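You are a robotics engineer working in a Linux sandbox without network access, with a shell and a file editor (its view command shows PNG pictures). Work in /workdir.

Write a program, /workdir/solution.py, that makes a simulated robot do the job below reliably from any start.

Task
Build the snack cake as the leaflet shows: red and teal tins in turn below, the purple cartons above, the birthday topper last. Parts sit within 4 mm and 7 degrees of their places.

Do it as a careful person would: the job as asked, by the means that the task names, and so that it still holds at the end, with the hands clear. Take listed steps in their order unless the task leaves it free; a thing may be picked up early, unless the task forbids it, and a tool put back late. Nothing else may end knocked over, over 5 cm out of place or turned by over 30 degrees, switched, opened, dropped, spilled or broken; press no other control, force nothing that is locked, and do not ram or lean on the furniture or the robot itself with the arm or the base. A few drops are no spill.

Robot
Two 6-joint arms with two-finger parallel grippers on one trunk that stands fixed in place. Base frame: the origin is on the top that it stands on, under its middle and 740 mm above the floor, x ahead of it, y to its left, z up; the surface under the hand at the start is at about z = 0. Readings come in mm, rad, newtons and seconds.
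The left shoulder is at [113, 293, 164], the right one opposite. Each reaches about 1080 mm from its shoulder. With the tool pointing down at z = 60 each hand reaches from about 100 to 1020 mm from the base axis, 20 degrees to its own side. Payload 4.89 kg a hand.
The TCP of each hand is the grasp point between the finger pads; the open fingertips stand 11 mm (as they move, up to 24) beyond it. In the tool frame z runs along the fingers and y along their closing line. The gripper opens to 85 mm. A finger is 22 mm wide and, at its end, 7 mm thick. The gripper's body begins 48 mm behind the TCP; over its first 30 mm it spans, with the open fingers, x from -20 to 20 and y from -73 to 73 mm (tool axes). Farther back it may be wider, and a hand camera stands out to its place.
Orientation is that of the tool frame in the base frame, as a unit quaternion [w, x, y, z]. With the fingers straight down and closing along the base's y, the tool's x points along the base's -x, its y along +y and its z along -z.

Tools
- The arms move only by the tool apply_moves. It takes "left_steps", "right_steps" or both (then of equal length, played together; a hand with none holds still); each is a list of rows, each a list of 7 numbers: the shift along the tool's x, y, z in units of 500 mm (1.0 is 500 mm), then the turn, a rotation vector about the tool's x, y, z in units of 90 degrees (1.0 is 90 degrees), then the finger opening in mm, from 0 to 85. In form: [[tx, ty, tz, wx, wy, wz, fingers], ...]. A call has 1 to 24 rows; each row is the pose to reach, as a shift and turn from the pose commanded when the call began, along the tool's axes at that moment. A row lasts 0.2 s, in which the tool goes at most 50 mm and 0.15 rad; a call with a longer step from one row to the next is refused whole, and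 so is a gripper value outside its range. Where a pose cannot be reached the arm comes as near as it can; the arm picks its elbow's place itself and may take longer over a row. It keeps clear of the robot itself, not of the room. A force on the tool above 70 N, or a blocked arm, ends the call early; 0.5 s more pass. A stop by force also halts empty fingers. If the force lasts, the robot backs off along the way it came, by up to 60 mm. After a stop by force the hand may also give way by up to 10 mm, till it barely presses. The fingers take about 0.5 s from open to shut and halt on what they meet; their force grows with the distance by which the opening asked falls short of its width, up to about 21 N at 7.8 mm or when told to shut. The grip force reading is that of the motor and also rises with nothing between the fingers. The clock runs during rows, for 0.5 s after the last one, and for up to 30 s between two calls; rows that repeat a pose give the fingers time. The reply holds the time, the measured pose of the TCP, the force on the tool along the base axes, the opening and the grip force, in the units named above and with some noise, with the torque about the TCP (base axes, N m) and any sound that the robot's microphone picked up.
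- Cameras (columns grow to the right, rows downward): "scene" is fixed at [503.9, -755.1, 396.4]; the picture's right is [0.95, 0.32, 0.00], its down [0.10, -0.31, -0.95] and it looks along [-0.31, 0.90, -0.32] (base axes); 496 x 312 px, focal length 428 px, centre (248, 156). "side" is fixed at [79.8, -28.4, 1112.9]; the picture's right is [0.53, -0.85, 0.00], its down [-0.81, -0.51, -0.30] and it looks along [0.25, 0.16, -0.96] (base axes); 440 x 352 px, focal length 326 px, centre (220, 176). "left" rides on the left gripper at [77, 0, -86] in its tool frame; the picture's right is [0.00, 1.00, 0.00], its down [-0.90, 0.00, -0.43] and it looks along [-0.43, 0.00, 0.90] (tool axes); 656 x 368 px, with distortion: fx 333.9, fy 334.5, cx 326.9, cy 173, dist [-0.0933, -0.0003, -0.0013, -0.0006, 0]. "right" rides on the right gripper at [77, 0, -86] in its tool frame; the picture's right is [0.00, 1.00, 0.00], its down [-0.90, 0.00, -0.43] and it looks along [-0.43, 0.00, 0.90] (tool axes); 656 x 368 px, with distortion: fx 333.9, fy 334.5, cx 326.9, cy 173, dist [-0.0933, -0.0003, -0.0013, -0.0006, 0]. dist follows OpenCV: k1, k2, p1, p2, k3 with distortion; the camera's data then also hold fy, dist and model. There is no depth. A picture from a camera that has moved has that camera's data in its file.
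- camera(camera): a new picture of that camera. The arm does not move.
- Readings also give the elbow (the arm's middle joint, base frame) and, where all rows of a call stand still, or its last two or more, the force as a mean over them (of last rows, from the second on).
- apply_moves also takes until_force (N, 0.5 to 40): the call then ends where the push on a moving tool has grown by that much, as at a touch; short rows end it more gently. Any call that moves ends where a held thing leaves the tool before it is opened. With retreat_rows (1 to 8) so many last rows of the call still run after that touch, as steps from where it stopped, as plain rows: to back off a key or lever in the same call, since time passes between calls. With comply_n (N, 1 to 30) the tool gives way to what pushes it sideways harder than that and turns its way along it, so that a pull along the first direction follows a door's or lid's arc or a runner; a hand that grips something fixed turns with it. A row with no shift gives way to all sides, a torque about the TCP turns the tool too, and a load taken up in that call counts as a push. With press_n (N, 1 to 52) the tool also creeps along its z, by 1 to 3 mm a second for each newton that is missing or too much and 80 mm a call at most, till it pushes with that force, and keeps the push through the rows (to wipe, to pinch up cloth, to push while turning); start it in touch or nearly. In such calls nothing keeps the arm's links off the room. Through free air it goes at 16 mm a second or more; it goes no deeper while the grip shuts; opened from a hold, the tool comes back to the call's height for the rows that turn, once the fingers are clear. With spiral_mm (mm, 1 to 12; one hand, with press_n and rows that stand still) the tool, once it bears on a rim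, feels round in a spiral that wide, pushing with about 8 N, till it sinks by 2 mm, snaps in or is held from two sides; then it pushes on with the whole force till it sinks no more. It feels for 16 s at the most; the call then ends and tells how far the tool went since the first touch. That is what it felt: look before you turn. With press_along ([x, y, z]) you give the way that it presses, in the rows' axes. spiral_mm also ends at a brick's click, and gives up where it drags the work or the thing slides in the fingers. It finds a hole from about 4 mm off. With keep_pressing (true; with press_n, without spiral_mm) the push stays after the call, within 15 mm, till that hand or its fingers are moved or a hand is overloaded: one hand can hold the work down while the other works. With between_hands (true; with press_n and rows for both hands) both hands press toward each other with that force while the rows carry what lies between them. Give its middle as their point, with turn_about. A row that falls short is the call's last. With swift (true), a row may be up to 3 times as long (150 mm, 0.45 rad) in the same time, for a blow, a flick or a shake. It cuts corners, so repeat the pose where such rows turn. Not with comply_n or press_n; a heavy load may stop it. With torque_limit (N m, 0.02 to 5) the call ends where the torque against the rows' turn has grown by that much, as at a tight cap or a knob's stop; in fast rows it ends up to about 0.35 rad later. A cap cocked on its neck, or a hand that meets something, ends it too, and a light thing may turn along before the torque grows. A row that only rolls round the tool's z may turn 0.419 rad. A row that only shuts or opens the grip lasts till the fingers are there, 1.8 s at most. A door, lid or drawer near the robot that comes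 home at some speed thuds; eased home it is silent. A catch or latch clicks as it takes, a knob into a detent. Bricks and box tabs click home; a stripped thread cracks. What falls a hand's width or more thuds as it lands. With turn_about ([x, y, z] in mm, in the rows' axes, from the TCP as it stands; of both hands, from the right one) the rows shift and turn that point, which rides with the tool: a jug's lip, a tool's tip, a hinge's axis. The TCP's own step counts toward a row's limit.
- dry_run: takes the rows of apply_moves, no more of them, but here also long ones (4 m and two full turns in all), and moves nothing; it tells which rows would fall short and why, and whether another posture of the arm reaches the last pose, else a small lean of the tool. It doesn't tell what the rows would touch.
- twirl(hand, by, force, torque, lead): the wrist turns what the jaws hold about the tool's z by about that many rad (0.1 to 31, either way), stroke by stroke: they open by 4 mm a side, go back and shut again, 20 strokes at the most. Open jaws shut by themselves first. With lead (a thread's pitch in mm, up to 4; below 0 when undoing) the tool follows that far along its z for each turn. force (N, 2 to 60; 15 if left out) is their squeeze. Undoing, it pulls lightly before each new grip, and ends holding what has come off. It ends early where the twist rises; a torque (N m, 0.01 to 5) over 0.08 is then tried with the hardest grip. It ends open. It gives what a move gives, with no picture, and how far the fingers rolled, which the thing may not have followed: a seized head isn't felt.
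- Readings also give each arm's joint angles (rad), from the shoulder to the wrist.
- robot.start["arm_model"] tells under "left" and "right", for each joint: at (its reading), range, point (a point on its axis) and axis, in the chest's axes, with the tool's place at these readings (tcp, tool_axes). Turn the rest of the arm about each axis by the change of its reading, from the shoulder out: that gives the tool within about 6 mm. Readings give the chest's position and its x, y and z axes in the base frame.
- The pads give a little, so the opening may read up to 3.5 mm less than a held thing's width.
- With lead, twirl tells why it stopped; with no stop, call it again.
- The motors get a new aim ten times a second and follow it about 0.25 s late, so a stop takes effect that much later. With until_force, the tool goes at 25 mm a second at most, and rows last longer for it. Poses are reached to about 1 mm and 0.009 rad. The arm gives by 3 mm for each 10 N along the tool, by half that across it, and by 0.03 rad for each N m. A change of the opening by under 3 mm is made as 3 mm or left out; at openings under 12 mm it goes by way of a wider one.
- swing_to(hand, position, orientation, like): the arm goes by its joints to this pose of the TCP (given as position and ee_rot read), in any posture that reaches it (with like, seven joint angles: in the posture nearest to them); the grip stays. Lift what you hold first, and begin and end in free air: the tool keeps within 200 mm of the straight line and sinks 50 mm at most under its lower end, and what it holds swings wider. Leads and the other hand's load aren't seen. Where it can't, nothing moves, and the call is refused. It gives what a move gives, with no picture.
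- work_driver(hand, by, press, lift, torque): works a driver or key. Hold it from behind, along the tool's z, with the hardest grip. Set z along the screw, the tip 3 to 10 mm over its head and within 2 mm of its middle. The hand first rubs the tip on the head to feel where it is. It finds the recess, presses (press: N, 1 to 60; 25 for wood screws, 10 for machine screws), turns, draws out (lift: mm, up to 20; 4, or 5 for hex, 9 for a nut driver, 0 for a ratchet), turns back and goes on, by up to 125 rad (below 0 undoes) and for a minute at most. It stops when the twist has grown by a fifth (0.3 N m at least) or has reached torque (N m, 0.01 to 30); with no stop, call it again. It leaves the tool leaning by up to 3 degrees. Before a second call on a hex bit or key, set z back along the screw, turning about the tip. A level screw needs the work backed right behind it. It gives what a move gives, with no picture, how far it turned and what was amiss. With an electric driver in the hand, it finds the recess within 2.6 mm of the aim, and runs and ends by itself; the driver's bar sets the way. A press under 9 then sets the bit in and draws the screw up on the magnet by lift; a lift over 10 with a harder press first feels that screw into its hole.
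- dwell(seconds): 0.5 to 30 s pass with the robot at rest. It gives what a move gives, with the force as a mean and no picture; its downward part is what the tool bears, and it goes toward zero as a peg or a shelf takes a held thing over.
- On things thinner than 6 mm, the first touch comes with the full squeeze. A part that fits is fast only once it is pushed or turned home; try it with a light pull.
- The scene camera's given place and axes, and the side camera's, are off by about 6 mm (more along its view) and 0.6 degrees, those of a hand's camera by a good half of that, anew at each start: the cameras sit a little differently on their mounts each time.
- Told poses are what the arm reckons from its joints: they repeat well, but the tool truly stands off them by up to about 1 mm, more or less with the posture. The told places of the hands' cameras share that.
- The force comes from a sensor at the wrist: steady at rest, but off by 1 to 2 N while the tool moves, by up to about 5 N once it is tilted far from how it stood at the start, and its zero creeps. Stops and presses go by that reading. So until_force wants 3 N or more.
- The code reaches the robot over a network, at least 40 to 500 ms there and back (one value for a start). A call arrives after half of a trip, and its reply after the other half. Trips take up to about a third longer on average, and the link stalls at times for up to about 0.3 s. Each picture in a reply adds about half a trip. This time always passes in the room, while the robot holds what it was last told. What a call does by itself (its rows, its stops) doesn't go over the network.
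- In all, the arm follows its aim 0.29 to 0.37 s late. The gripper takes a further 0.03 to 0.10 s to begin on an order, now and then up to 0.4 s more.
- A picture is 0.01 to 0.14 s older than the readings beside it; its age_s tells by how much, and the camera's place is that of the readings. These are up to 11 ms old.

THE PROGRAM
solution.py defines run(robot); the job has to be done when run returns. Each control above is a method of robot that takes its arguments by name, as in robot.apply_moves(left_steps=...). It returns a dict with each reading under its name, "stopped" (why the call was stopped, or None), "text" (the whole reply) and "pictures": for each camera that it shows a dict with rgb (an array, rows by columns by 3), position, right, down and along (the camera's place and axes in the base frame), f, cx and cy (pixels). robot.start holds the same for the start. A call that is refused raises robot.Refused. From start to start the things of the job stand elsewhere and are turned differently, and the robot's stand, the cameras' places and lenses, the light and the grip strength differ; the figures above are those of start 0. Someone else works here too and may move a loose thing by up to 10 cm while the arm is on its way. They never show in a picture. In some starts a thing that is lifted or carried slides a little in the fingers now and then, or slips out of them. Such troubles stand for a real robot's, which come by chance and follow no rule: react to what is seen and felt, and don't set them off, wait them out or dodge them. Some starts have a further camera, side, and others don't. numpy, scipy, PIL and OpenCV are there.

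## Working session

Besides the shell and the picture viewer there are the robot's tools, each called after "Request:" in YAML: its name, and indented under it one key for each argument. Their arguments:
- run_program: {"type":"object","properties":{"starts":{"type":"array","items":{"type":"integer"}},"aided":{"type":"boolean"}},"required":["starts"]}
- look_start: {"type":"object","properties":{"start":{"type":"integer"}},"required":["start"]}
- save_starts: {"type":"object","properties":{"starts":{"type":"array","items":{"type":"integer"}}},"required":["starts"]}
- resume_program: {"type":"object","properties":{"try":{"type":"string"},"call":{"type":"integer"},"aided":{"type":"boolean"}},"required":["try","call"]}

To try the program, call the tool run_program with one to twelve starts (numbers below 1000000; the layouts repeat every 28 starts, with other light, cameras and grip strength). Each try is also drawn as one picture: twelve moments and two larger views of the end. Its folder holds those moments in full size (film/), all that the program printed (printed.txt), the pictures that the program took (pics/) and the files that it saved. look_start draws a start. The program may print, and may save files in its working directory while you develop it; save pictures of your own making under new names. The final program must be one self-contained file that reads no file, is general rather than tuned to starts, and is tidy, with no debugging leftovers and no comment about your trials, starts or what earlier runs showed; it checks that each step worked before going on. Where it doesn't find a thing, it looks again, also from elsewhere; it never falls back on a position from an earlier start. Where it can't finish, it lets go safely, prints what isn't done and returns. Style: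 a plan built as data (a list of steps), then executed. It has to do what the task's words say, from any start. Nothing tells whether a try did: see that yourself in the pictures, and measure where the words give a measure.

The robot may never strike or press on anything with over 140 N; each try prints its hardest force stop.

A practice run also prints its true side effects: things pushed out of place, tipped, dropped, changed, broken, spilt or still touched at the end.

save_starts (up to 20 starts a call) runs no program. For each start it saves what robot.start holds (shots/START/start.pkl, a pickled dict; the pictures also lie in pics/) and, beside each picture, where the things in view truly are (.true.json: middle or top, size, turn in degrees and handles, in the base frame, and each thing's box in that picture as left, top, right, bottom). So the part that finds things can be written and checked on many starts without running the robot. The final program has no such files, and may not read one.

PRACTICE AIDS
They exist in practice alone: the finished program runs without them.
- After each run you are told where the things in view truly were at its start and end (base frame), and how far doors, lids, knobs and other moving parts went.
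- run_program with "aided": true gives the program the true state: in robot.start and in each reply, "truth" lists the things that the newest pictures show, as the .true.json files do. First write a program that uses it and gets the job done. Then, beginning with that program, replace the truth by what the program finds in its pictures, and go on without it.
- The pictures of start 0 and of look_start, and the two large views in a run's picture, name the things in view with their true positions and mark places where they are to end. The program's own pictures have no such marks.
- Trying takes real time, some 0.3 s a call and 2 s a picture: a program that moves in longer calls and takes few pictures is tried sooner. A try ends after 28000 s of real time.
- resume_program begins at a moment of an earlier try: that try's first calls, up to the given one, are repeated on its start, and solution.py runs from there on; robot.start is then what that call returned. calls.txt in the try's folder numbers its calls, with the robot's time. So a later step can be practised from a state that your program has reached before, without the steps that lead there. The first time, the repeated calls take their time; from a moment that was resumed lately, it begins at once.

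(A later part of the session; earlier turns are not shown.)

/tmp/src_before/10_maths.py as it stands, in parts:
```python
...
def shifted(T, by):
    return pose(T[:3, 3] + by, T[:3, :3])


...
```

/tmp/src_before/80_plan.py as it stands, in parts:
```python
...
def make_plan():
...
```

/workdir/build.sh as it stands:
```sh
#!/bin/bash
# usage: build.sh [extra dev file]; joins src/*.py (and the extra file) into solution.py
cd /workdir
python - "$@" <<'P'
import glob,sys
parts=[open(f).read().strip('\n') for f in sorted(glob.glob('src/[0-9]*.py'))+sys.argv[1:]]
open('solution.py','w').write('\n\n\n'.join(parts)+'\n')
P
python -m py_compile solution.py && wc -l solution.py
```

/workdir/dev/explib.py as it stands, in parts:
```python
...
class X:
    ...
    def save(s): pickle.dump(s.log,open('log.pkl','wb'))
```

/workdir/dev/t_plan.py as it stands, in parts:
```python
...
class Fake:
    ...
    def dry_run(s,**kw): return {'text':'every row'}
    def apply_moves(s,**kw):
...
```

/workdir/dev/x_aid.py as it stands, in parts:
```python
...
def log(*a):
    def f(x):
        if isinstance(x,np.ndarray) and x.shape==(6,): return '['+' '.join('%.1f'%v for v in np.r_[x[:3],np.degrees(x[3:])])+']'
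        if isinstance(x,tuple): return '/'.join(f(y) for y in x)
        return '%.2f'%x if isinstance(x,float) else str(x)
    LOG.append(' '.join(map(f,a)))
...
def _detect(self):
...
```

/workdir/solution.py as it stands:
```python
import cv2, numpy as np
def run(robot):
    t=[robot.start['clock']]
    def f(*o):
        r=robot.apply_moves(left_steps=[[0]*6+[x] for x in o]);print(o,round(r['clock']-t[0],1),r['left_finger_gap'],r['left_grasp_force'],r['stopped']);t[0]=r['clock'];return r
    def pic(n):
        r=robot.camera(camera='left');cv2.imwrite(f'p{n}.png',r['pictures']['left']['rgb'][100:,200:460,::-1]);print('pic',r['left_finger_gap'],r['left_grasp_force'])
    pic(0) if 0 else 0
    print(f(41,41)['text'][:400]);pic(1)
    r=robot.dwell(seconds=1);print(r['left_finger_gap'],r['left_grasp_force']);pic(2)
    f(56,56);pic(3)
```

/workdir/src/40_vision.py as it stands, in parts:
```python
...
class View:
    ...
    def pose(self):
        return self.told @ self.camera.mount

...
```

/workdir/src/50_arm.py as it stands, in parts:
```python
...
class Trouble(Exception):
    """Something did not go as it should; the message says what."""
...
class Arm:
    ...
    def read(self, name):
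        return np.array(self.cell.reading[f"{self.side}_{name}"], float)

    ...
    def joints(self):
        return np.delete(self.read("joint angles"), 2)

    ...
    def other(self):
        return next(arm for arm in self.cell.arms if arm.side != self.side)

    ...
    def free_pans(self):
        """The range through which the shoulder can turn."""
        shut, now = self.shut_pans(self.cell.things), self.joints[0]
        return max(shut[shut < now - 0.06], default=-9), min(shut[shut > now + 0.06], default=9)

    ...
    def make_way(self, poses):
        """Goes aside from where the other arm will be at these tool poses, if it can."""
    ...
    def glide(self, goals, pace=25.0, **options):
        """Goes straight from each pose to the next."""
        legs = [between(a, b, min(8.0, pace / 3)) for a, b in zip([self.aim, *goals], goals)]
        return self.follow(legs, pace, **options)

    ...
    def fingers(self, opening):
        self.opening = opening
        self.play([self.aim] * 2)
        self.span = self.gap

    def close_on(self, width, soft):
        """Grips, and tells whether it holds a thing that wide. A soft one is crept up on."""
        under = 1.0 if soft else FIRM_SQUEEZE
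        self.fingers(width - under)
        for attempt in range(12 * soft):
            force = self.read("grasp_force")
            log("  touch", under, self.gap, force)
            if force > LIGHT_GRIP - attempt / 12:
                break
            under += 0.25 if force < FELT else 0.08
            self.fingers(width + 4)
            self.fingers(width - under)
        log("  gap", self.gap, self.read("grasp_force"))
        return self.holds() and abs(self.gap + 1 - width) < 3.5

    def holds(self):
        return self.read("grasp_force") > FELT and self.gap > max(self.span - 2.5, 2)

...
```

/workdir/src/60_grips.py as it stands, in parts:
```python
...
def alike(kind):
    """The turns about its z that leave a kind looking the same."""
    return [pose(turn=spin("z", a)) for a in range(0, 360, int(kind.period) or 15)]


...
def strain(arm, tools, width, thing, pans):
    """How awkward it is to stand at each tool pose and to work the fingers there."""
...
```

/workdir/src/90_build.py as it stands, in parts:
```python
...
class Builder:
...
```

```bash
cd /workdir/runs; python - <<'E'
import re
for l in open('022_start1/log.txt'):
    if l.startswith('=='):
        P=re.findall(r'([\d.]+)/([\d.]+)>([\d.]+)/([\d.]+)',l)
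        print(l[:22],' '.join(p[3] for p in P),'| g',P[0][2],P[-1][2])
for r in('035_start29','035_start3'):
  L=open(r+'/log.txt').read().split('\n')
  for a,b in zip(L,L[1:]):
    if a.startswith('=='):
        print(r,a[3:70]);print('   ',' '.join((x.split('>')[-1].split('/')[1]+('(%s)'%'>'.join(y.split(':')[0] for y in x.split('>')) if max(float(y.split(':')[0]) for y in x.split('>'))>1.45 else '')) for x in b.split() if '/' in x))
E
sed -n '/^def _run/,$p' 036_start0/solution.py | tail -22 | cut -c1-220; for r in 036_start0 036_start1 036_start29 036_start3; do grep -A1 "^==" $r/log.txt | grep -v "^--" | paste - - | awk '{print substr($0,1,40), "...", $(NF-1), $NF}'; done
```

```text
== red tin 41 30 41.5/ 7.0 6.6 6.5 5.9 5.8 6.6 9.2 5.6 5.5 5.5 5.4 4.7 5.4 5.1 5.2 5.7 5.6 5.2 4.8 5.2 5.8 5.3 5.0 4.8 5.7 5.1 5.2 5.0 5.3 5.2 | g 40.1 39.6
== teal tin 41 30 41.5 5.0 5.4 4.9 5.3 5.2 4.8 4.7 5.4 4.8 5.5 5.3 5.3 4.9 5.1 5.3 5.4 5.5 5.6 5.2 5.2 5.4 5.3 4.8 5.5 5.2 5.5 5.4 5.3 5.0 5.5 | g 39.6 39.6
== red tin 41.30 30 41 5.7 4.7 5.5 5.7 5.1 5.6 5.5 5.7 4.9 4.9 5.3 4.9 5.8 9.5 4.7 4.9 5.7 5.1 5.6 5.4 5.1 5.3 4.8 5.1 5.6 5.5 5.5 5.7 5.9 4.1 | g 40.1 40.1
== teal tin 41.30 30 4 8.1 7.2 7.5 6.9 7.0 7.1 7.0 6.9 7.4 5.3 6.1 6.4 6.0 6.0 7.0 5.6 6.4 6.7 5.7 6.4 5.7 6.5 6.5 6.7 7.4 5.8 6.5 5.5 6.4 7.4 | g 40.3 40.3
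== red tin 41.60 30 42 7.4 6.6 6.5 6.9 7.4 7.2 6.9 7.1 6.6 7.0 7.0 6.7 7.5 7.2 6.2 7.3 6.3 7.3 7.1 7.3 6.9 7.5 7.1 6.8 7.4 6.7 6.7 6.9 7.2 7.2 | g 40.8 40.8
== teal tin 41.60 30 4 6.7 6.4 6.3 5.3 5.3 4.9 5.1 5.0 5.0 5.3 4.9 5.3 5.7 5.4 5.0 5.3 4.8 5.7 5.3 4.7 4.9 4.8 3.2 5.5 4.4 3.5 4.7 3.8 5.2 3.5 | g 40.8 40.3
== carton 35 30 35.5/1 7.6 6.3 5.9 5.5 5.9 5.5 6.0 5.4 5.2 6.1 5.5 5.9 5.7 5.2 5.8 6.1 6.0 5.9 5.6 5.3 5.9 5.7 6.1 6.0 6.2 5.6 5.8 5.6 5.4 6.0 | g 34.1 34.3
== carton 35.30 30 35. 5.8 6.0 5.3 5.6 5.3 5.5 6.2 6.3 5.0 5.6 5.8 5.5 6.8 6.5 6.4 7.0 6.9 6.5 7.1 6.5 7.6 6.7 6.6 6.3 6.8 6.1 6.8 6.8 6.2 6.9 | g 34.3 34.1
== carton 35.60 30 36. 4.9 5.0 5.1 4.6 5.3 4.9 4.6 5.4 6.0 5.1 5.0 5.7 6.3 5.2 5.4 4.9 5.4 5.1 4.7 5.5 5.3 5.0 5.6 4.7 5.5 4.6 4.1 5.1 5.5 4.4 | g 34.3 34.3
== carton 36 30 36.0/0 4.9 5.8 4.8 5.4 9.1 4.9 9.2 3.7 3.9 4.2 5.4 20.9 2.0 2.3 2.1 2.3 2.3 2.1 2.5 2.5 2.1 2.3 1.9 2.3 2.1 2.6 1.9 2.7 2.9 1.9 | g 34.3 33.6
035_start29 red tin [[(0, 41), (0, 41)], [(0, 38), (0, 38)], [(0, 56), (0, 56)]
    8.2 8.5 7.3 8.2 7.5 7.2 8.5 6.8 8.0 6.9 8.0 7.4 7.8 4.7 6.5 8.6 7.7 7.7 7.7 8.1 7.9 6.8 7.9 6.9 7.1 7.5 8.3(1.7>1.2) 8.6 4.7(1.5>1.1) 3.7 4.0 3.6 4.2 4.0 4.1 3.8 3.6 3.9 3.8 3.7
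035_start29 teal tin [[(0, 41), (0, 41)], [(0, 38), (0, 38)], [(0, 56), (0, 56)
    8.7 6.9 8.7 6.7 4.8 6.9 4.1(1.4>2.0) 4.2 4.2 3.8 4.1 4.0 3.8(1.3>1.9) 4.1 3.5 3.5 3.8 4.2 3.2 4.2 3.5 3.8 3.6 3.8 3.9 3.6 3.7 3.8 3.6 3.9 4.3 4.0 3.9 3.5 3.2(1.6>1.2) 3.9 3.9 3.9 3.2 3.9
035_start29 red tin [[(0, 40.5), (0, 40.5)], [(0, 56), (0, 56)]] 40
    1.5 2.8 1.0 2.8 0.5 2.7 0.8 2.5 0.8(1.5) 2.5 1.0 2.6 0.8 2.8 1.0 2.7 1.0(1.6) 2.2 1.1 2.2 1.1(1.6) 3.1 1.0 2.1 1.3 2.1 1.1 2.8 0.9 2.3 1.0 2.9 1.7 2.4 1.3 2.6 1.0 2.4 1.3 2.8
035_start29 teal tin [[(0, 40), (0, 40)], [(0, 56), (0, 56)]] 40
    4.1 3.7 4.1 3.6 4.2 4.1 3.7 3.6 3.9 4.3 4.1 4.1 4.0 3.8 3.8 3.4 4.1 3.8 3.6 4.2 3.8 3.7 3.8 3.9 4.2 3.6 3.9 3.5 3.9 3.6 3.9 4.0 3.7 3.7 4.1 3.3 4.1 3.6 3.6 3.9
035_start29 red tin [[(0, 41)], [(0, 38)], [(0, 56)]] 40
    10.8 10.2 10.0 10.5 10.1 10.2 10.0 10.4 10.4 10.5(1.2>1.9) 10.7 10.4 10.2 10.8 10.1 9.9 9.7 9.6 10.0 10.0 9.7 10.1 10.4 9.7 10.5 10.1 9.9 9.9 10.2 10.3 10.4 10.5 10.0 9.8 10.8 10.6 10.3 9.8 9.7 10.2
035_start29 teal tin [[(0, 42), (0, 42)], [(0, 39), (0, 39)], [(0, 56), (0, 56)
    8.6(1.4>1.8) 6.1 7.0 6.4 8.3 5.4 7.1(1.4>2.0) 4.3(1.5>1.1) 4.1 3.7 0.1!(1.3>1.7)
035_start29 carton [[(0, 18.5), (0, 18.5)], [(0, 34), (0, 34)]] 1
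    0.1!(1.5)
035_start29 carton [[(0, 18), (0, 18)], [(0, 34), (0, 34)]] 40
    2.8 3.8 3.6 3.6 3.6(1.6) 3.5 3.4 3.5 3.7 3.0 3.7 3.6 3.7 3.5 3.9(1.7) 3.9 4.0 3.5 3.8 3.5 3.7 4.0 3.6 3.9 3.9 3.6 3.5 3.8 3.8 3.8 3.6 4.0 3.7 4.2 4.3 3.3 4.1(1.5) 4.0(1.5) 3.8 4.0
035_start29 carton [[(0, 20), (0, 20)], [(0, 17), (0, 17)], [(0, 34), (0, 34)]]
    8.7 5.5 8.2 7.5 5.0 7.9 7.1 7.8(1.4>1.9) 5.3 6.7 5.0 5.4(1.4>1.9) 4.9(1.4>1.9) 5.3(1.3>1.9) 5.8(1.4>1.9) 6.7 6.4 7.1(1.3>1.5) 4.8 7.9 4.9(1.7>1.3) 5.3(1.3>1.9) 6.3 4.9(1.4>1.9) 6.6 5.0 7.2 4.9 5.7(1.4>1.9) 5.5(1.4>1.9) 7.2 6.3 6.8(1.4>1.9) 4.9 4.7(1.4>1.8) 5.4(1.4>1.9) 7.7(1.4>1.8) 5.6 7.4 6.9
035_start3 red tin [[(0, 41), (0, 41)], [(0, 38), (0, 38)], [(0, 56), (0, 56)]
    0.1!(1.4>2.3)
035_start3 teal tin [[(0, 41), (0, 41)], [(0, 38), (0, 38)], [(0, 56), (0, 56)
    0.1!(1.4>1.8)
035_start3 red tin [[(0, 40.5), (0, 40.5)], [(0, 56), (0, 56)]] 40
    1.7 2.6 1.1 3.3 1.4 2.9 1.7 2.8 1.7 2.3 1.0 2.7 1.6 2.5 1.6 2.9 1.5 2.8 1.7 2.6 1.6 2.7 1.8 2.6 1.7 2.4 0.7 3.1 1.7 2.6 0.7 2.7 1.3 3.3 1.4(1.7) 2.6 1.3 3.1 1.6 2.7
035_start3 teal tin [[(0, 40), (0, 40)], [(0, 56), (0, 56)]] 40
    4.1 4.7 4.6 4.2 4.3 3.9 4.3 4.2 4.1 3.9 4.0 4.2 4.0 3.9 3.5 4.6 3.8 4.0 4.6 4.2 3.9 4.0 5.0 3.9 4.7 4.2 4.1 4.3 4.3 3.6 4.6 4.0 3.9 4.6 3.6 4.2 3.5 4.5 4.0 3.6
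035_start3 red tin [[(0, 41)], [(0, 38)], [(0, 56)]] 40
    8.4(1.2>1.8) 8.1(1.1>1.9) 6.0(1.2>1.6) 8.4(1.1>1.7) 8.2 5.8(1.2>1.6) 8.2 5.7(1.2>1.6) 15.6 0.0 0.0(1.2>1.6) 0.1(1.1>1.7) 0.0(1.2>1.6) 0.1(1.1>1.7) 0.0(1.2>1.6) 0.0(1.1>1.6) 0.1(1.2>1.6) 0.1 0.0(1.2>1.6) 0.3 0.0 0.0(1.2>1.6) 0.0 0.1(1.2>1.6) 0.0 0.1(1.2>1.6) 0.0(1.1>1.7) 0.0(1.2>1.6) 0.1 0.0 0.1(1.3>1.7) 0.0 0.1(1.2>1.6) 0.0 0.0(1.2>1.6) 0.0 0.2(1.2>1.6) 0.1(1.2>1.6) 0.1 0.4(1.4>1.6)
035_start3 teal tin [[(0, 42), (0, 42)], [(0, 39), (0, 39)], [(0, 56), (0, 56)
    0.1!(1.4>2.0)
035_start3 carton [[(0, 19), (0, 19)], [(0, 16), (0, 16)], [(0, 34), (0, 34)]]
    22.3(1.4>2.0) 4.7!(1.3>2.1)
035_start3 carton [[(0, 18.5), (0, 18.5)], [(0, 34), (0, 34)]] 4
    1.5 2.7 3.6 0.1!(1.6)
035_start3 carton [[(0, 18), (0, 18)], [(0, 34), (0, 34)]] 1
    0.0!(1.5)
035_start3 carton [[(0, 20), (0, 20)], [(0, 17), (0, 17)], [(0, 34), (0, 34)]]
    9.4 9.4 9.4 9.6 9.2 9.2 9.8 9.3 9.5 9.4(1.3>1.9) 9.2(1.4>1.8) 8.7 9.4 10.4 9.1 9.1 7.8 9.8 9.2 8.5(1.5>1.2) 9.7 9.0(1.4>1.8) 9.1(1.3>1.9) 9.1(1.4>1.8) 8.9 9.5 7.9 9.1 9.5(1.4>1.8) 8.7(1.4>1.8) 9.3 9.1(1.4>1.8) 9.0 8.8(1.4>1.8) 8.9 9.6 9.0(1.4>1.8) 8.6(1.3>1.9) 9.4 9.9
        g=next((g for g in itertools.islice(grasps(cell.arms,t,shifted(t.pose,UP*130)),10) if lean(g.tool)>170 and b.has_way(replace(g,seat=shifted(t.pose,UP*130)))),None)
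        k.holds=keep
        if g is None: raise Trouble('skip')
        arm=g.arm;arm.fingers(g.width+SPARE_OPENING);arm.go(t.pose@g.tool);return arm,g
    jobs=list(zip(tins,[0]*6,[(40.5,),(40,),(41,45,40),(41,45,39.5),(41.3,39.6),(39.5,)]))
    jobs+=list(zip(cell.all(CARTON),[0,0,0,1],[(18.3,),(19,23,18),(19.5,17.8),(34,)]))
    for t,hold,calls in jobs:
        try: arm,g=goto(t,hold)
        except Trouble as e: log(e);continue
        out=[];O=g.width+SPARE_OPENING
        for n in range(16):
            r=[raw(arm,[(0,0,c)]) for c in calls];out.append(r[0]+'>'+r[-1] if len(r)>1 else r[0])
            if '!' in out[-1]: break
            if n==15:
                raw(arm,[(0,-10,calls[-1])]*2);cell.reading=robot.dwell(seconds=1);w=arm.read('mean force')[2]
                F=[]
                for z in (9,1,1,1,1,1,1): raw(arm,[(0,z,calls[-1])]);F.append(float(arm.read('force')[2]))
                raw(arm,[(0,0,O)]);cell.reading=robot.dwell(seconds=1);log('push',w,arm.read('mean force')[2],str(F).replace(' ',''))
            else:
                raw(arm,[(0,0,O),(1.5*(-1)**n,0,O)])
        raw(arm,[(0,0,O)]);arm.aim=arm.pose;arm.glide(shifted(arm.aim,70*UP))
        log('==',t.kind.name,str(calls),len(out));log(' '.join(out))
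== red tin (41, 45, 40) 1	1.7:41.7/0.4>2 ... 1 1.7:41.7/0.4>2.4:39.9/0.1!
== teal tin (41, 45, 39.5) 16	1.8:41.7/0 ... 1.7:41.1/1.6>1.6:40.8/3.3 1.6:41.1/1.5>2.3:40.8/2.6
== red tin (41.3, 39.6) 16	1.6:42.0/0.3> ... 1.9:42.0/0.3>1.6:41.1/3.8 1.7:42.0/0.1>1.5:41.1/3.4
== teal tin (39.5,) 16	1.6:41.7/2.8 1.6: ... 1.6:41.7/2.2 1.7:41.1/3.4
== carton (18.3,) 16	1.5:19.2/2.0 1.6:19 ... 1.7:19.5/1.6 1.7:19.5/1.8
== carton (19, 23, 18) 16	1.6:20.1/1.2>1 ... 1.6:19.5/1.0>1.7:19.2/3.2 1.6:19.5/1.2>1.6:19.2/3.3
== red tin (40.5,) 3	1.1:41.3/1.8 1.1:41 ... 1.1:41.3/2.2 1.6:40.3/0.0!
== teal tin (40,) 16	1.4:43.7/0.6 1.2:40 ... 1.1:40.3/0.1 1.1:40.3/0.1
== teal tin (41, 45, 39.5) 16	1.2:41.5/0 ... 1.2:41.3/1.0>1.1:40.8/3.4 1.1:41.5/0.3>1.1:40.8/2.7
== red tin (41.3, 39.6) 16	1.2:42.0/0.0> ... 1.1:41.5/0.0>1.6:38.9/0.0 1.2:41.5/0.2>1.5:38.9/0.5
== teal tin (39.5,) 16	1.1:41.3/3.4 1.5: ... 1.2:41.3/3.0 1.4:41.3/5.5
== carton (18.3,) 1	1.9:18.5/0.0! ... 1 1.9:18.5/0.0!
== carton (19.5, 17.8) 16	1.2:19.7/0.7>1 ... 1.2:19.9/0.4>1.1:19.2/4.7 1.1:19.9/0.0>1.2:19.2/4.7
== carton (34,) 16	1.1:35.3/2.3 1.2:34.8 ... 1.2:34.8/2.1 1.1:34.8/2.3
== red tin (40.5,) 16	1.2:41.2/3.1 1.2:4 ... 1.2:41.2/2.5 1.2:41.2/1.3
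== teal tin (40,) 16	1.2:41.2/2.5 1.2:40 ... 1.2:40.8/2.4 1.2:40.8/3.5
== teal tin (41, 45, 39.5) 4	1.2:41.6/2. ... 1.2:41.2/1.9>1.2:40.8/5.7 1.1:41.2/2.7>2.0:40.8/0.0!
== red tin (41.3, 39.6) 2	1.2:41.6/0.2>1 ... 1.2:41.6/0.2>1.0:40.8/6.5 1.2:41.6/1.3>1.7:40.0/0.0!
== teal tin (39.5,) 2	1.1:41.2/3.9 1.8:4 ... 1.1:41.2/3.9 1.8:40.8/2.5!
== carton (18.3,) 16	1.2:19.2/2.9 1.2:19 ... 1.2:19.2/3.3 1.2:19.2/3.7
== carton (19.5, 17.8) 1	1.2:19.6/0.8>1. ... 1 1.2:19.6/0.8>1.5:18.5/1.0!
== carton (34,) 3	1.2:34.8/2.5 1.2:34.8/ ... 1.2:34.8/3.0 1.5:34.5/0.0!
== red tin (40.5,) 16	1.2:41.2/3.5 1.2:4 ... 1.1:41.2/2.8 1.1:41.2/1.8
== teal tin (40,) 16	1.2:41.2/3.5 1.1:41 ... 1.2:41.2/2.6 1.2:40.8/4.0
== red tin (41, 45, 40) 2	1.2:41.2/1.9>1 ... 1.2:41.2/1.9>1.0:41.2/3.7 1.2:41.6/1.5>1.4:40.4/0.0!
== teal tin (39.5,) 16	1.1:40.8/4.1 1.2: ... 1.2:40.8/4.3 1.2:40.8/4.5
== carton (19, 23, 18) 1	1.1:19.6/2.6>1. ... 1 1.1:19.6/2.6>1.7:18.0/0.1!
== carton (19.5, 17.8) 16	1.2:20.0/0.2>1 ... 1.2:19.6/1.0>1.0:18.8/7.2 1.2:19.6/0.7>1.1:18.8/7.1
```

```bash
cd /workdir; cat > dev/x_sq3.py <<'E'
def _run(robot):
    b=Builder(robot,make_plan());cell=b.cell;_detect(cell);cell.lost=[];b.cake=cell.all(BOARD)[0]
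    a=cell.arms[0];q6=a.joints[5];s=-np.sign(q6)
    tins=[t for t in cell.things if t.kind in(RED_TIN,TEAL_TIN)]
    def dry(angles):
        try: return robot.dry_run(left_steps=[[0,0,0,0,0,x/90,85] for x in angles])['text'][:110].replace('\n',' ')
        except robot.Refused as e: return 'refused '+str(e)[:100]
    for s in(1,-1):
        log('dry',q6,s,'|',dry([s*90,s*170]),'|',dry([s*90,s*170,s*185]),'|',dry([s*90,s*170,-s*175]))
    def raw(arm,*rows):
        t0=cell.reading['clock']
        cell.reading=robot.apply_moves(**{arm.side+'_steps':[[0,0,0,0,0,0,o] for o in rows]})
        return round(cell.reading['clock']-t0,1),arm.gap,float(arm.read('grasp_force'))
    def goto(t):
        for arm in sorted(cell.arms,key=lambda a:norm(a.linkage.shoulder-t.pose[:3,3])):
            for cost,tool,w in sorted(holds(t,0),key=lambda h:(h[2],h[0]))[:1]:
                T=[t.pose@a@tool for a in alike(t.kind)];c=strain(arm,T,w,t,arm.free_pans())
                if c.min()<np.inf:
                    try: arm.other.make_way([T[c.argmin()]]);arm.fingers(w+SPARE_OPENING);arm.go(T[c.argmin()]);return arm,w
                    except Trouble as e: log(e)
        raise Trouble('skip')
    n=0;rng=np.random.default_rng(1);D=[]
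    for t in tins:
        if n>=1200: break
        try: arm,w=goto(t)
        except Trouble as e: log(e);continue
        low=0
        for k in range(400):
            if n>=1200: break
            form=rng.integers(3);n+=1
            o,rows=((56,2),(56,1),(46,1))[form]
            raw(arm,*[o]*rows);r=raw(arm,*[41]*rows);D.append((tins.index(t),form,*r))
            low=low+1 if r[2]<.35 else 0
            if r[1]>42.4 or low>7: log('event',tins.index(t),k,D[-10:]);break
        raw(arm,56);arm.opening=56;arm.aim=arm.pose;arm.span=56
        try: arm.glide([shifted(arm.aim,70*UP)])
        except Trouble as e: log(e)
    np.save('sq.npy',np.array(D,float))
E
./build.sh dev/x_aid.py dev/x_sq3.py
```

```text
2124 solution.py
```

Request:
run_program:
  starts: [16,12,3,29,1,0]
  aided: true

```text
start 16: the program ran to its end; ended at 2800 s after 2430 calls; force stops 0; side effects: none; picture: runs/048_start16/film.png
truly, at the start (base frame, mm): round cake board middle [328.0, -21.0, 19.0], turned -88.0 degrees; square pillar middle [404.0, 286.0, 52.0], turned 76.0 degrees; red wafer roll tin middle [249.0, 139.0, 45.0], turned -155.0 degrees; teal wafer roll tin middle [216.0, 252.0, 45.0], turned 114.0 degrees; red wafer roll tin middle [318.0, 413.0, 45.0], turned 145.0 degrees; teal wafer roll tin middle [132.0, 100.0, 45.0], turned -131.0 degrees; red wafer roll tin middle [515.0, 394.0, 45.0], turned 172.0 degrees; teal wafer roll tin middle [284.0, 207.0, 45.0], turned -10.0 degrees; middle tier middle [437.0, -234.0, 42.0], turned -2.0 degrees; plum drop carton middle [159.0, -285.0, 31.0], turned 32.0 degrees; plum drop carton middle [306.0, -247.0, 31.0], turned 80.0 degrees; plum drop carton middle [363.0, -363.0, 31.0], turned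 35.0 degrees; plum drop carton middle [169.0, 19.0, 31.0], turned -122.0 degrees; top tier middle [195.0, -199.0, 22.0], turned 82.0 degrees; birthday topper middle [456.0, 189.0, 57.0], turned -93.0 degrees; leaflet middle [632.0, 23.0, 133.0], turned -90.0 degrees
truly, at the end (base frame, mm): round cake board middle [328.0, -21.0, 19.0], turned -88.0 degrees; square pillar middle [404.0, 286.0, 52.0], turned 76.0 degrees; red wafer roll tin middle [247.0, 140.0, 45.0], turned -152.0 degrees; teal wafer roll tin middle [210.0, 249.0, 45.0], turned 115.0 degrees; red wafer roll tin middle [317.0, 413.0, 45.0], turned 143.0 degrees; teal wafer roll tin middle [129.0, 106.0, 45.0], turned -136.0 degrees; red wafer roll tin middle [510.0, 393.0, 45.0], turned 177.0 degrees; teal wafer roll tin middle [283.0, 208.0, 45.0], turned -10.0 degrees; middle tier middle [437.0, -234.0, 42.0], turned -2.0 degrees; plum drop carton middle [159.0, -285.0, 31.0], turned 32.0 degrees; plum drop carton middle [306.0, -247.0, 31.0], turned 80.0 degrees; plum drop carton middle [363.0, -363.0, 31.0], turned 35.0 degrees; plum drop carton middle [169.0, 19.0, 31.0], turned -122.0 degrees; top tier middle [195.0, -199.0, 22.0], turned 82.0 degrees; birthday topper middle [456.0, 189.0, 57.0], turned -93.0 degrees; topper holder middle [457.0, 189.0, 15.0], turned 87.0 degrees

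start 12: the program ran to its end; ended at 1016 s after 812 calls; force stops 0; side effects: none; picture: runs/048_start12/film.png
truly, at the start (base frame, mm): round cake board middle [335.0, 0.0, 19.0], turned -90.0 degrees; square pillar middle [357.0, 234.0, 52.0], turned -8.0 degrees; red wafer roll tin middle [475.0, 5.0, 45.0], turned 23.0 degrees; teal wafer roll tin middle [462.0, 273.0, 45.0], turned 8.0 degrees; red wafer roll tin middle [163.0, 253.0, 45.0], turned -64.0 degrees; teal wafer roll tin middle [275.0, 147.0, 45.0], turned 167.0 degrees; red wafer roll tin middle [384.0, 420.0, 45.0], turned 130.0 degrees; teal wafer roll tin middle [480.0, 110.0, 45.0], turned -84.0 degrees; middle tier middle [391.0, -215.0, 42.0], turned -86.0 degrees; plum drop carton middle [456.0, -422.0, 31.0], turned -53.0 degrees; plum drop carton middle [516.0, -344.0, 31.0], turned 69.0 degrees; plum drop carton middle [352.0, -363.0, 31.0], turned -57.0 degrees; plum drop carton middle [183.0, 23.0, 31.0], turned -111.0 degrees; top tier middle [196.0, -315.0, 22.0], turned 73.0 degrees; birthday topper middle [323.0, 333.0, 57.0], turned -81.0 degrees; ceiling light switch rocker middle [734.0, 400.0, 403.0], turned to 7.0 degrees (shut -7.0, open 7.0)
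truly, at the end (base frame, mm): round cake board middle [335.0, 0.0, 19.0], turned -90.0 degrees; square pillar middle [357.0, 234.0, 52.0], turned -8.0 degrees; red wafer roll tin middle [475.0, 5.0, 45.0], turned 23.0 degrees; teal wafer roll tin middle [462.0, 273.0, 45.0], turned 8.0 degrees; red wafer roll tin middle [163.0, 253.0, 45.0], turned -64.0 degrees; teal wafer roll tin middle [273.0, 147.0, 45.0], turned 164.0 degrees; red wafer roll tin middle [384.0, 420.0, 45.0], turned 130.0 degrees; teal wafer roll tin middle [480.0, 110.0, 45.0], turned -84.0 degrees; middle tier middle [391.0, -215.0, 42.0], turned -86.0 degrees; plum drop carton middle [456.0, -422.0, 31.0], turned -53.0 degrees; plum drop carton middle [516.0, -344.0, 31.0], turned 69.0 degrees; plum drop carton middle [352.0, -363.0, 31.0], turned -57.0 degrees; plum drop carton middle [183.0, 23.0, 31.0], turned -111.0 degrees; top tier middle [196.0, -315.0, 22.0], turned 73.0 degrees; birthday topper middle [323.0, 333.0, 57.0], turned -81.0 degrees; topper holder middle [323.0, 333.0, 15.0], turned 99.0 degrees
truly, parts that move: ceiling light switch rocker turns from -7 (shut) to 7 (open) degrees: 7 at the start, 7 to 7 on the way, 7 at the end

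start 3: the program ran to its end; ended at 1128 s after 932 calls; force stops 0; side effects: none; picture: runs/048_start3/film.png
truly, at the start (base frame, mm): round cake board middle [304.0, 120.0, 19.0], turned -90.0 degrees; square pillar middle [423.0, 310.0, 52.0], turned 118.0 degrees; red wafer roll tin middle [448.0, 162.0, 45.0], turned 97.0 degrees; teal wafer roll tin middle [273.0, 294.0, 45.0], turned 173.0 degrees; red wafer roll tin middle [498.0, 345.0, 45.0], turned -113.0 degrees; teal wafer roll tin middle [294.0, 462.0, 45.0], turned 49.0 degrees; red wafer roll tin middle [192.0, 336.0, 45.0], turned 170.0 degrees; teal wafer roll tin middle [592.0, 343.0, 45.0], turned -34.0 degrees; middle tier middle [321.0, -130.0, 42.0], turned -88.0 degrees; plum drop carton middle [449.0, 235.0, 31.0], turned -9.0 degrees; plum drop carton middle [248.0, -15.0, 31.0], turned -164.0 degrees; plum drop carton middle [198.0, -87.0, 31.0], turned 157.0 degrees; plum drop carton middle [209.0, -239.0, 31.0], turned 161.0 degrees; top tier middle [410.0, -290.0, 22.0], turned 8.0 degrees; birthday topper middle [381.0, 386.0, 57.0], turned -107.0 degrees; leaflet middle [616.0, 32.0, 133.0], turned -93.0 degrees
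truly, at the end (base frame, mm): round cake board middle [304.0, 120.0, 19.0], turned -90.0 degrees; square pillar middle [423.0, 310.0, 52.0], turned 118.0 degrees; red wafer roll tin middle [446.0, 162.0, 45.0], turned 95.0 degrees; teal wafer roll tin middle [262.0, 293.0, 45.0], turned 177.0 degrees; red wafer roll tin middle [496.0, 345.0, 45.0], turned -111.0 degrees; teal wafer roll tin middle [294.0, 462.0, 45.0], turned 49.0 degrees; red wafer roll tin middle [192.0, 336.0, 45.0], turned 170.0 degrees; teal wafer roll tin middle [591.0, 343.0, 45.0], turned -34.0 degrees; middle tier middle [321.0, -130.0, 42.0], turned -88.0 degrees; plum drop carton middle [449.0, 235.0, 31.0], turned -9.0 degrees; plum drop carton middle [248.0, -15.0, 31.0], turned -164.0 degrees; plum drop carton middle [198.0, -87.0, 31.0], turned 157.0 degrees; plum drop carton middle [209.0, -239.0, 31.0], turned 161.0 degrees; top tier middle [410.0, -290.0, 22.0], turned 8.0 degrees; birthday topper middle [381.0, 386.0, 57.0], turned -107.0 degrees; topper holder middle [381.0, 386.0, 15.0], turned 73.0 degrees
truly, parts that move: ceiling light switch rocker turns from -7 (shut) to 7 (open) degrees: 7 at the start, 7 to 7 on the way, 7 at the end

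start 29: the program ran to its end; ended at 1792 s after 1430 calls; force stops 0; side effects: none; picture: runs/048_start29/film.png
truly, at the start (base frame, mm): round cake board middle [372.0, 93.0, 19.0], turned -147.0 degrees; square pillar middle [491.0, 276.0, 52.0], turned 25.0 degrees; red wafer roll tin middle [290.0, 319.0, 45.0], turned -23.0 degrees; teal wafer roll tin middle [327.0, 418.0, 45.0], turned -9.0 degrees; red wafer roll tin middle [207.0, 468.0, 45.0], turned 151.0 degrees; teal wafer roll tin middle [362.0, 527.0, 45.0], turned -22.0 degrees; red wafer roll tin middle [185.0, 162.0, 45.0], turned -161.0 degrees; teal wafer roll tin middle [384.0, 305.0, 45.0], turned 100.0 degrees; middle tier middle [396.0, -189.0, 42.0], turned -3.0 degrees; plum drop carton middle [129.0, 36.0, 31.0], turned 159.0 degrees; plum drop carton middle [100.0, -271.0, 31.0], turned 143.0 degrees; plum drop carton middle [105.0, -173.0, 31.0], turned 148.0 degrees; plum drop carton middle [250.0, -160.0, 31.0], turned -75.0 degrees; top tier middle [407.0, -347.0, 22.0], turned 96.0 degrees; birthday topper middle [428.0, 422.0, 57.0], turned -113.0 degrees; ceiling light switch rocker middle [734.0, 500.0, 403.0], turned to 7.0 degrees (shut -7.0, open 7.0)
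truly, at the end (base frame, mm): round cake board middle [372.0, 93.0, 19.0], turned -147.0 degrees; square pillar middle [491.0, 276.0, 52.0], turned 25.0 degrees; red wafer roll tin middle [288.0, 319.0, 45.0], turned -20.0 degrees; teal wafer roll tin middle [327.0, 418.0, 45.0], turned -9.0 degrees; red wafer roll tin middle [207.0, 468.0, 45.0], turned 151.0 degrees; teal wafer roll tin middle [361.0, 526.0, 45.0], turned -25.0 degrees; red wafer roll tin middle [183.0, 164.0, 45.0], turned -158.0 degrees; teal wafer roll tin middle [372.0, 302.0, 45.0], turned 100.0 degrees; middle tier middle [396.0, -189.0, 42.0], turned -3.0 degrees; plum drop carton middle [129.0, 36.0, 31.0], turned 159.0 degrees; plum drop carton middle [100.0, -271.0, 31.0], turned 143.0 degrees; plum drop carton middle [105.0, -173.0, 31.0], turned 148.0 degrees; plum drop carton middle [250.0, -160.0, 31.0], turned -75.0 degrees; top tier middle [407.0, -347.0, 22.0], turned 96.0 degrees; birthday topper middle [428.0, 422.0, 57.0], turned -113.0 degrees; topper holder middle [428.0, 422.0, 15.0], turned 67.0 degrees
truly, parts that move: ceiling light switch rocker turns from -7 (shut) to 7 (open) degrees: 7 at the start, 7 to 7 on the way, 7 at the end

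start 1: the program ran to its end; ended at 2945 s after 2427 calls; force stops 0; side effects: none; picture: runs/048_start1/film.png
truly, at the start (base frame, mm): round cake board middle [372.0, 93.0, 19.0], turned -147.0 degrees; square pillar middle [491.0, 276.0, 52.0], turned 25.0 degrees; red wafer roll tin middle [290.0, 319.0, 45.0], turned -23.0 degrees; teal wafer roll tin middle [327.0, 418.0, 45.0], turned -9.0 degrees; red wafer roll tin middle [207.0, 468.0, 45.0], turned 151.0 degrees; teal wafer roll tin middle [362.0, 527.0, 45.0], turned -22.0 degrees; red wafer roll tin middle [185.0, 162.0, 45.0], turned -161.0 degrees; teal wafer roll tin middle [384.0, 305.0, 45.0], turned 100.0 degrees; middle tier middle [396.0, -189.0, 42.0], turned -3.0 degrees; plum drop carton middle [129.0, 36.0, 31.0], turned 159.0 degrees; plum drop carton middle [100.0, -271.0, 31.0], turned 143.0 degrees; plum drop carton middle [105.0, -173.0, 31.0], turned 148.0 degrees; plum drop carton middle [250.0, -160.0, 31.0], turned -75.0 degrees; top tier middle [407.0, -347.0, 22.0], turned 96.0 degrees; birthday topper middle [428.0, 422.0, 57.0], turned -113.0 degrees; leaflet middle [624.0, 100.0, 133.0], turned -90.0 degrees
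truly, at the end (base frame, mm): round cake board middle [372.0, 93.0, 19.0], turned -147.0 degrees; square pillar middle [491.0, 276.0, 52.0], turned 25.0 degrees; red wafer roll tin middle [289.0, 319.0, 45.0], turned -21.0 degrees; teal wafer roll tin middle [327.0, 419.0, 45.0], turned -9.0 degrees; red wafer roll tin middle [207.0, 468.0, 45.0], turned 151.0 degrees; teal wafer roll tin middle [362.0, 526.0, 45.0], turned -25.0 degrees; red wafer roll tin middle [185.0, 162.0, 45.0], turned -159.0 degrees; teal wafer roll tin middle [383.0, 306.0, 45.0], turned 100.0 degrees; middle tier middle [396.0, -189.0, 42.0], turned -3.0 degrees; plum drop carton middle [129.0, 36.0, 31.0], turned 159.0 degrees; plum drop carton middle [100.0, -271.0, 31.0], turned 143.0 degrees; plum drop carton middle [105.0, -173.0, 31.0], turned 148.0 degrees; plum drop carton middle [250.0, -160.0, 31.0], turned -75.0 degrees; top tier middle [407.0, -347.0, 22.0], turned 96.0 degrees; birthday topper middle [428.0, 422.0, 57.0], turned -113.0 degrees; topper holder middle [428.0, 422.0, 15.0], turned 67.0 degrees

start 0: the program ran to its end; ended at 4130 s after 2424 calls; force stops 0; side effects: none; picture: runs/048_start0/film.png
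truly, at the start (base frame, mm): round cake board middle [364.0, 71.0, 19.0], turned 19.0 degrees; square pillar middle [432.0, 532.0, 52.0], turned 123.0 degrees; red wafer roll tin middle [188.0, 414.0, 45.0], turned 19.0 degrees; teal wafer roll tin middle [224.0, 309.0, 45.0], turned -145.0 degrees; red wafer roll tin middle [344.0, 267.0, 45.0], turned 29.0 degrees; teal wafer roll tin middle [339.0, 477.0, 45.0], turned 79.0 degrees; red wafer roll tin middle [421.0, 238.0, 45.0], turned 90.0 degrees; teal wafer roll tin middle [316.0, 395.0, 45.0], turned 19.0 degrees; middle tier middle [382.0, -205.0, 42.0], turned 20.0 degrees; plum drop carton middle [148.0, 14.0, 31.0], turned 158.0 degrees; plum drop carton middle [242.0, 229.0, 31.0], turned 176.0 degrees; plum drop carton middle [109.0, -280.0, 31.0], turned -138.0 degrees; plum drop carton middle [122.0, -196.0, 31.0], turned 5.0 degrees; top tier middle [101.0, -110.0, 22.0], turned -161.0 degrees; birthday topper middle [526.0, 317.0, 57.0], turned -80.0 degrees; leaflet middle [613.0, -8.0, 133.0], turned -91.0 degrees
truly, at the end (base frame, mm): round cake board middle [364.0, 71.0, 19.0], turned 19.0 degrees; square pillar middle [432.0, 532.0, 52.0], turned 123.0 degrees; red wafer roll tin middle [188.0, 414.0, 45.0], turned 19.0 degrees; teal wafer roll tin middle [223.0, 310.0, 45.0], turned -146.0 degrees; red wafer roll tin middle [344.0, 267.0, 45.0], turned 31.0 degrees; teal wafer roll tin middle [339.0, 477.0, 45.0], turned 79.0 degrees; red wafer roll tin middle [421.0, 238.0, 45.0], turned 90.0 degrees; teal wafer roll tin middle [316.0, 395.0, 45.0], turned 19.0 degrees; middle tier middle [382.0, -205.0, 42.0], turned 20.0 degrees; plum drop carton middle [148.0, 14.0, 31.0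], turned 158.0 degrees; plum drop carton middle [242.0, 229.0, 31.0], turned 176.0 degrees; plum drop carton middle [109.0, -280.0, 31.0], turned -138.0 degrees; plum drop carton middle [122.0, -196.0, 31.0], turned 5.0 degrees; top tier middle [101.0, -110.0, 22.0], turned -161.0 degrees; birthday topper middle [526.0, 317.0, 57.0], turned -80.0 degrees; topper holder middle [526.0, 317.0, 15.0], turned 100.0 degrees
```

```bash
cd /workdir/runs; grep "^dry" 048_start16/log.txt | cut -c1-420; grep -H "^event" 048*/log.txt | sed 's/np.int64//g; s/[() ]//g' | cut -c1-260; python - <<'E'
import numpy as np,glob
for f in sorted(glob.glob('048*/sq.npy')):
    D=np.load(f);print(f[:11],len(D))
    for form in range(3):
        d=D[D[:,1]==form];print('   ',form,len(d),'F pct',np.percentile(d[:,4],[5,25,50,75,95]),'gap',dict(zip(*[x.tolist() for x in np.unique(d[:,3],return_counts=True)])),'long',(d[:,2]>np.median(d[:,2])+.35).sum())
E
```

```text
dry -0.12 1 | every row is in reach | left hand would fall short: row 3 (row 3: joint 6 at its end (1 is at the shoulder); short by 1.0 mm and 0.297 | every row is in reach
dry -0.12 -1 | every row is in reach | every row is in reach | left hand would fall short: row 3 (row 3: joint 6 at its end (1 is at the shoulder); short by 2.0 mm and 0.105
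048_start0/log.txt:event38[2,0,1.8,41.7,1.2,3,0,1.9,41.7,0.4,3,2,1.5,41.7,0.1,3,2,1.7,41.7,0.0,3,2,1.6,41.7,0.0,3,2,1.7,41.7,0.0,3,1,1.6,41.7,0.1,3,2,1.6,41.7,0.0,3,0,1.8,41.7,0.1,3,0,1.9,41.7,0.0]
048_start1/log.txt:event0398[0,0,1.4,41.5,1.0,0,0,1.4,41.5,0.4,0,1,1.1,41.5,0.1,0,1,1.1,41.5,0.0,0,1,1.1,41.5,0.1,0,2,1.1,41.5,0.1,0,1,1.1,41.5,0.1,0,2,1.1,41.5,0.0,0,0,1.3,41.5,0.1,0,1,1.1,41.5,0.1]
048_start1/log.txt:event111[1,1,1.2,41.5,0.5,1,0,1.4,41.5,0.4,1,1,1.2,41.5,0.0,1,2,1.2,41.5,0.0,1,2,1.2,41.5,0.2,1,1,1.2,41.5,0.1,1,1,1.2,41.5,0.0,1,0,1.4,41.5,0.1,1,2,1.2,41.5,0.1,1,0,1.4,41.5,0.0]
048_start1/log.txt:event3332[3,1,1.1,41.3,1.1,3,1,1.1,41.5,0.7,3,0,1.3,41.5,0.2,3,1,1.1,41.5,0.1,3,0,1.3,41.5,0.1,3,1,1.1,41.5,0.1,3,2,1.1,41.5,0.1,3,1,1.1,41.5,0.1,3,1,1.1,41.5,0.1,3,2,1.1,41.5,0.0]
048_start1/log.txt:event4217[4,1,1.2,41.5,0.0,4,2,1.0,41.5,0.5,4,2,1.1,41.5,0.0,4,0,1.4,41.5,0.1,4,0,1.4,41.5,0.1,4,1,1.2,41.5,0.0,4,2,0.9,41.5,0.1,4,1,1.1,41.5,0.1,4,1,1.5,41.5,0.1,4,2,1.1,41.5,0.1]
048_start16/log.txt:event095[0,2,1.1,41.3,0.9,0,0,1.3,41.6,0.7,0,1,1.1,41.6,0.1,0,2,1.1,41.6,0.1,0,1,1.0,41.6,0.1,0,1,1.1,41.6,0.1,0,2,1.1,41.6,0.1,0,1,1.1,41.6,0.0,0,2,1.1,41.6,0.0,0,2,1.1,41.6,0.1]
048_start16/log.txt:event255[2,0,1.3,41.3,0.9,2,1,1.1,41.6,0.5,2,1,1.0,41.6,0.1,2,1,1.1,41.6,0.0,2,1,1.1,41.6,0.2,2,2,1.1,41.6,0.0,2,1,1.1,41.6,0.1,2,1,1.0,41.6,0.1,2,1,1.1,41.6,0.1,2,0,1.3,41.6,0.1]
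048_start16/log.txt:event3273[3,0,1.3,41.3,0.1,3,1,1.1,41.6,0.6,3,0,1.2,41.6,0.2,3,1,1.1,41.6,0.1,3,1,1.1,41.6,0.0,3,2,1.1,41.6,0.0,3,2,1.1,41.6,0.1,3,0,1.3,41.6,0.1,3,2,1.1,41.6,0.1,3,1,1.1,41.6,0.1]
048_start16/log.txt:event4286[4,2,0.9,41.6,0.8,4,1,1.1,41.6,0.6,4,0,1.2,41.6,0.0,4,1,1.1,41.6,0.0,4,2,1.1,41.6,0.0,4,0,1.3,41.6,0.0,4,0,1.3,41.6,0.0,4,2,1.1,41.6,0.2,4,1,1.1,41.6,0.1,4,1,1.1,41.6,0.1]
048_start29/log.txt:event0108[0,2,1.2,41.6,0.2,0,0,1.4,41.6,0.4,0,2,1.2,41.6,0.0,0,2,1.0,41.6,0.1,0,2,1.0,41.6,0.0,0,2,1.1,41.6,0.2,0,0,1.4,41.6,0.0,0,1,1.2,41.6,0.3,0,2,1.2,41.6,0.0,0,1,1.2,41.6,0.1]
048_start29/log.txt:event17[0,2,1.2,41.6,0.0,0,1,1.2,41.6,0.1,1,0,1.8,41.6,0.1,1,1,1.2,41.6,0.1,1,0,1.4,41.6,0.0,1,0,1.4,41.6,0.1,1,2,1.0,41.6,0.0,1,2,1.2,41.6,0.2,1,2,1.2,41.6,0.0,1,2,1.0,41.6,0.0]
048_start29/log.txt:event391[3,2,1.1,41.2,1.2,3,1,1.2,41.6,0.9,3,1,1.2,41.6,0.1,3,0,1.4,41.6,0.0,3,1,1.2,41.6,0.0,3,2,1.0,41.6,0.0,3,2,1.2,41.6,0.1,3,0,1.4,41.6,0.0,3,1,1.2,41.6,0.1,3,0,1.5,41.6,0.1]
048_start29/log.txt:event492[4,2,1.1,41.6,0.5,4,0,1.4,41.6,0.4,4,2,1.2,41.6,0.0,4,2,1.3,41.6,0.1,4,2,1.2,41.6,0.2,4,1,1.1,41.6,0.0,4,2,1.1,41.6,0.0,4,0,1.5,41.6,0.1,4,0,1.4,41.6,0.1,4,2,1.2,41.6,0.1]
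048_start3/log.txt:event036[0,2,1.2,41.6,0.1,0,0,1.4,41.6,0.5,0,0,1.3,41.6,0.0,0,0,1.3,41.6,0.2,0,1,1.2,41.6,0.1,0,2,1.0,41.6,0.0,0,0,1.4,41.6,0.0,0,1,1.2,41.6,0.0,0,1,1.2,41.6,0.1,0,2,1.0,41.6,0.1]
048_start3/log.txt:event1332[1,1,1.4,41.6,0.3,1,2,1.2,41.6,0.4,1,2,1.6,41.6,0.1,1,1,1.1,41.6,0.0,1,2,1.1,41.6,0.1,1,0,1.3,41.6,0.1,1,1,1.2,41.6,0.0,1,2,1.2,41.6,0.1,1,1,1.2,41.6,0.1,1,0,1.4,41.6,0.0]
048_start3/log.txt:event265[2,1,1.1,41.2,1.2,2,2,1.2,41.6,0.7,2,0,1.4,41.6,0.3,2,1,1.2,41.6,0.2,2,2,1.2,41.6,0.0,2,1,1.2,41.6,0.0,2,1,1.1,41.6,0.1,2,0,1.3,41.6,0.0,2,2,1.1,41.6,0.0,2,0,1.3,41.6,0.0]
048_start3/log.txt:event517[5,2,1.2,41.6,0.1,5,0,1.4,41.6,0.4,5,2,1.2,41.6,0.1,5,1,1.1,41.6,0.1,5,2,1.1,41.6,0.0,5,0,1.3,41.6,0.0,5,2,1.1,41.6,0.1,5,2,1.1,41.6,0.0,5,2,1.1,41.6,0.1,5,0,1.4,41.6,0.0]
048_start0/ 1200
    0 388 F pct [0.2 0.6 0.9 1.2 1.6] gap {41.1: 6, 41.7: 283, 42.0: 99} long 8
    1 410 F pct [0.2 0.6 0.9 1.2 1.7] gap {41.1: 2, 41.7: 304, 42.0: 104} long 5
    2 402 F pct [0.2 0.5 1.  1.3 1.7] gap {41.1: 8, 41.7: 292, 42.0: 102} long 3
048_start1/ 1200
    0 388 F pct [0.1 0.5 0.9 1.4 1.8] gap {41.3: 107, 41.5: 277, 42.0: 4} long 2
    1 410 F pct [0.  0.5 1.  1.4 1.8] gap {41.3: 119, 41.5: 291} long 2
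    2 402 F pct [0.  0.5 1.  1.4 1.8] gap {41.3: 99, 41.5: 302, 42.0: 1} long 2
048_start12 400
    0 123 F pct [0.2 0.7 1.2 1.6 2. ] gap {41.5: 99, 42.2: 24} long 1
    1 130 F pct [0.5 0.8 1.1 1.5 1.9] gap {41.5: 100, 42.2: 30} long 0
    2 147 F pct [0.4 0.7 1.1 1.5 1.9] gap {41.5: 113, 42.2: 34} long 1
048_start16 1200
    0 388 F pct [0.1 0.6 1.1 1.9 2.5] gap {41.3: 27, 41.6: 332, 42.0: 29} long 0
    1 410 F pct [0.1 0.6 1.1 1.9 2.6] gap {41.3: 34, 41.6: 347, 42.0: 29} long 5
    2 402 F pct [0.1 0.6 1.1 1.9 2.5] gap {41.3: 26, 41.6: 342, 42.0: 34} long 0
048_start29 702
    0 230 F pct [0.1   0.625 1.3   2.2   2.755] gap {41.2: 43, 41.6: 183, 42.0: 4} long 3
    1 236 F pct [0.1 0.6 1.1 1.9 2.6] gap {41.2: 19, 41.6: 215, 42.0: 2} long 3
    2 236 F pct [0.    0.6   1.1   1.8   2.625] gap {41.2: 26, 41.6: 210} long 0
048_start3/ 454
    0 140 F pct [0.   0.5  0.95 1.4  2.5 ] gap {41.2: 14, 41.6: 125, 42.0: 1} long 0
    1 148 F pct [0.1 0.6 1.  1.8 2.5] gap {41.2: 13, 41.6: 134, 42.0: 1} long 0
    2 166 F pct [0.    0.425 0.9   1.875 2.5  ] gap {41.2: 18, 41.6: 146, 42.0: 2} long 3
```

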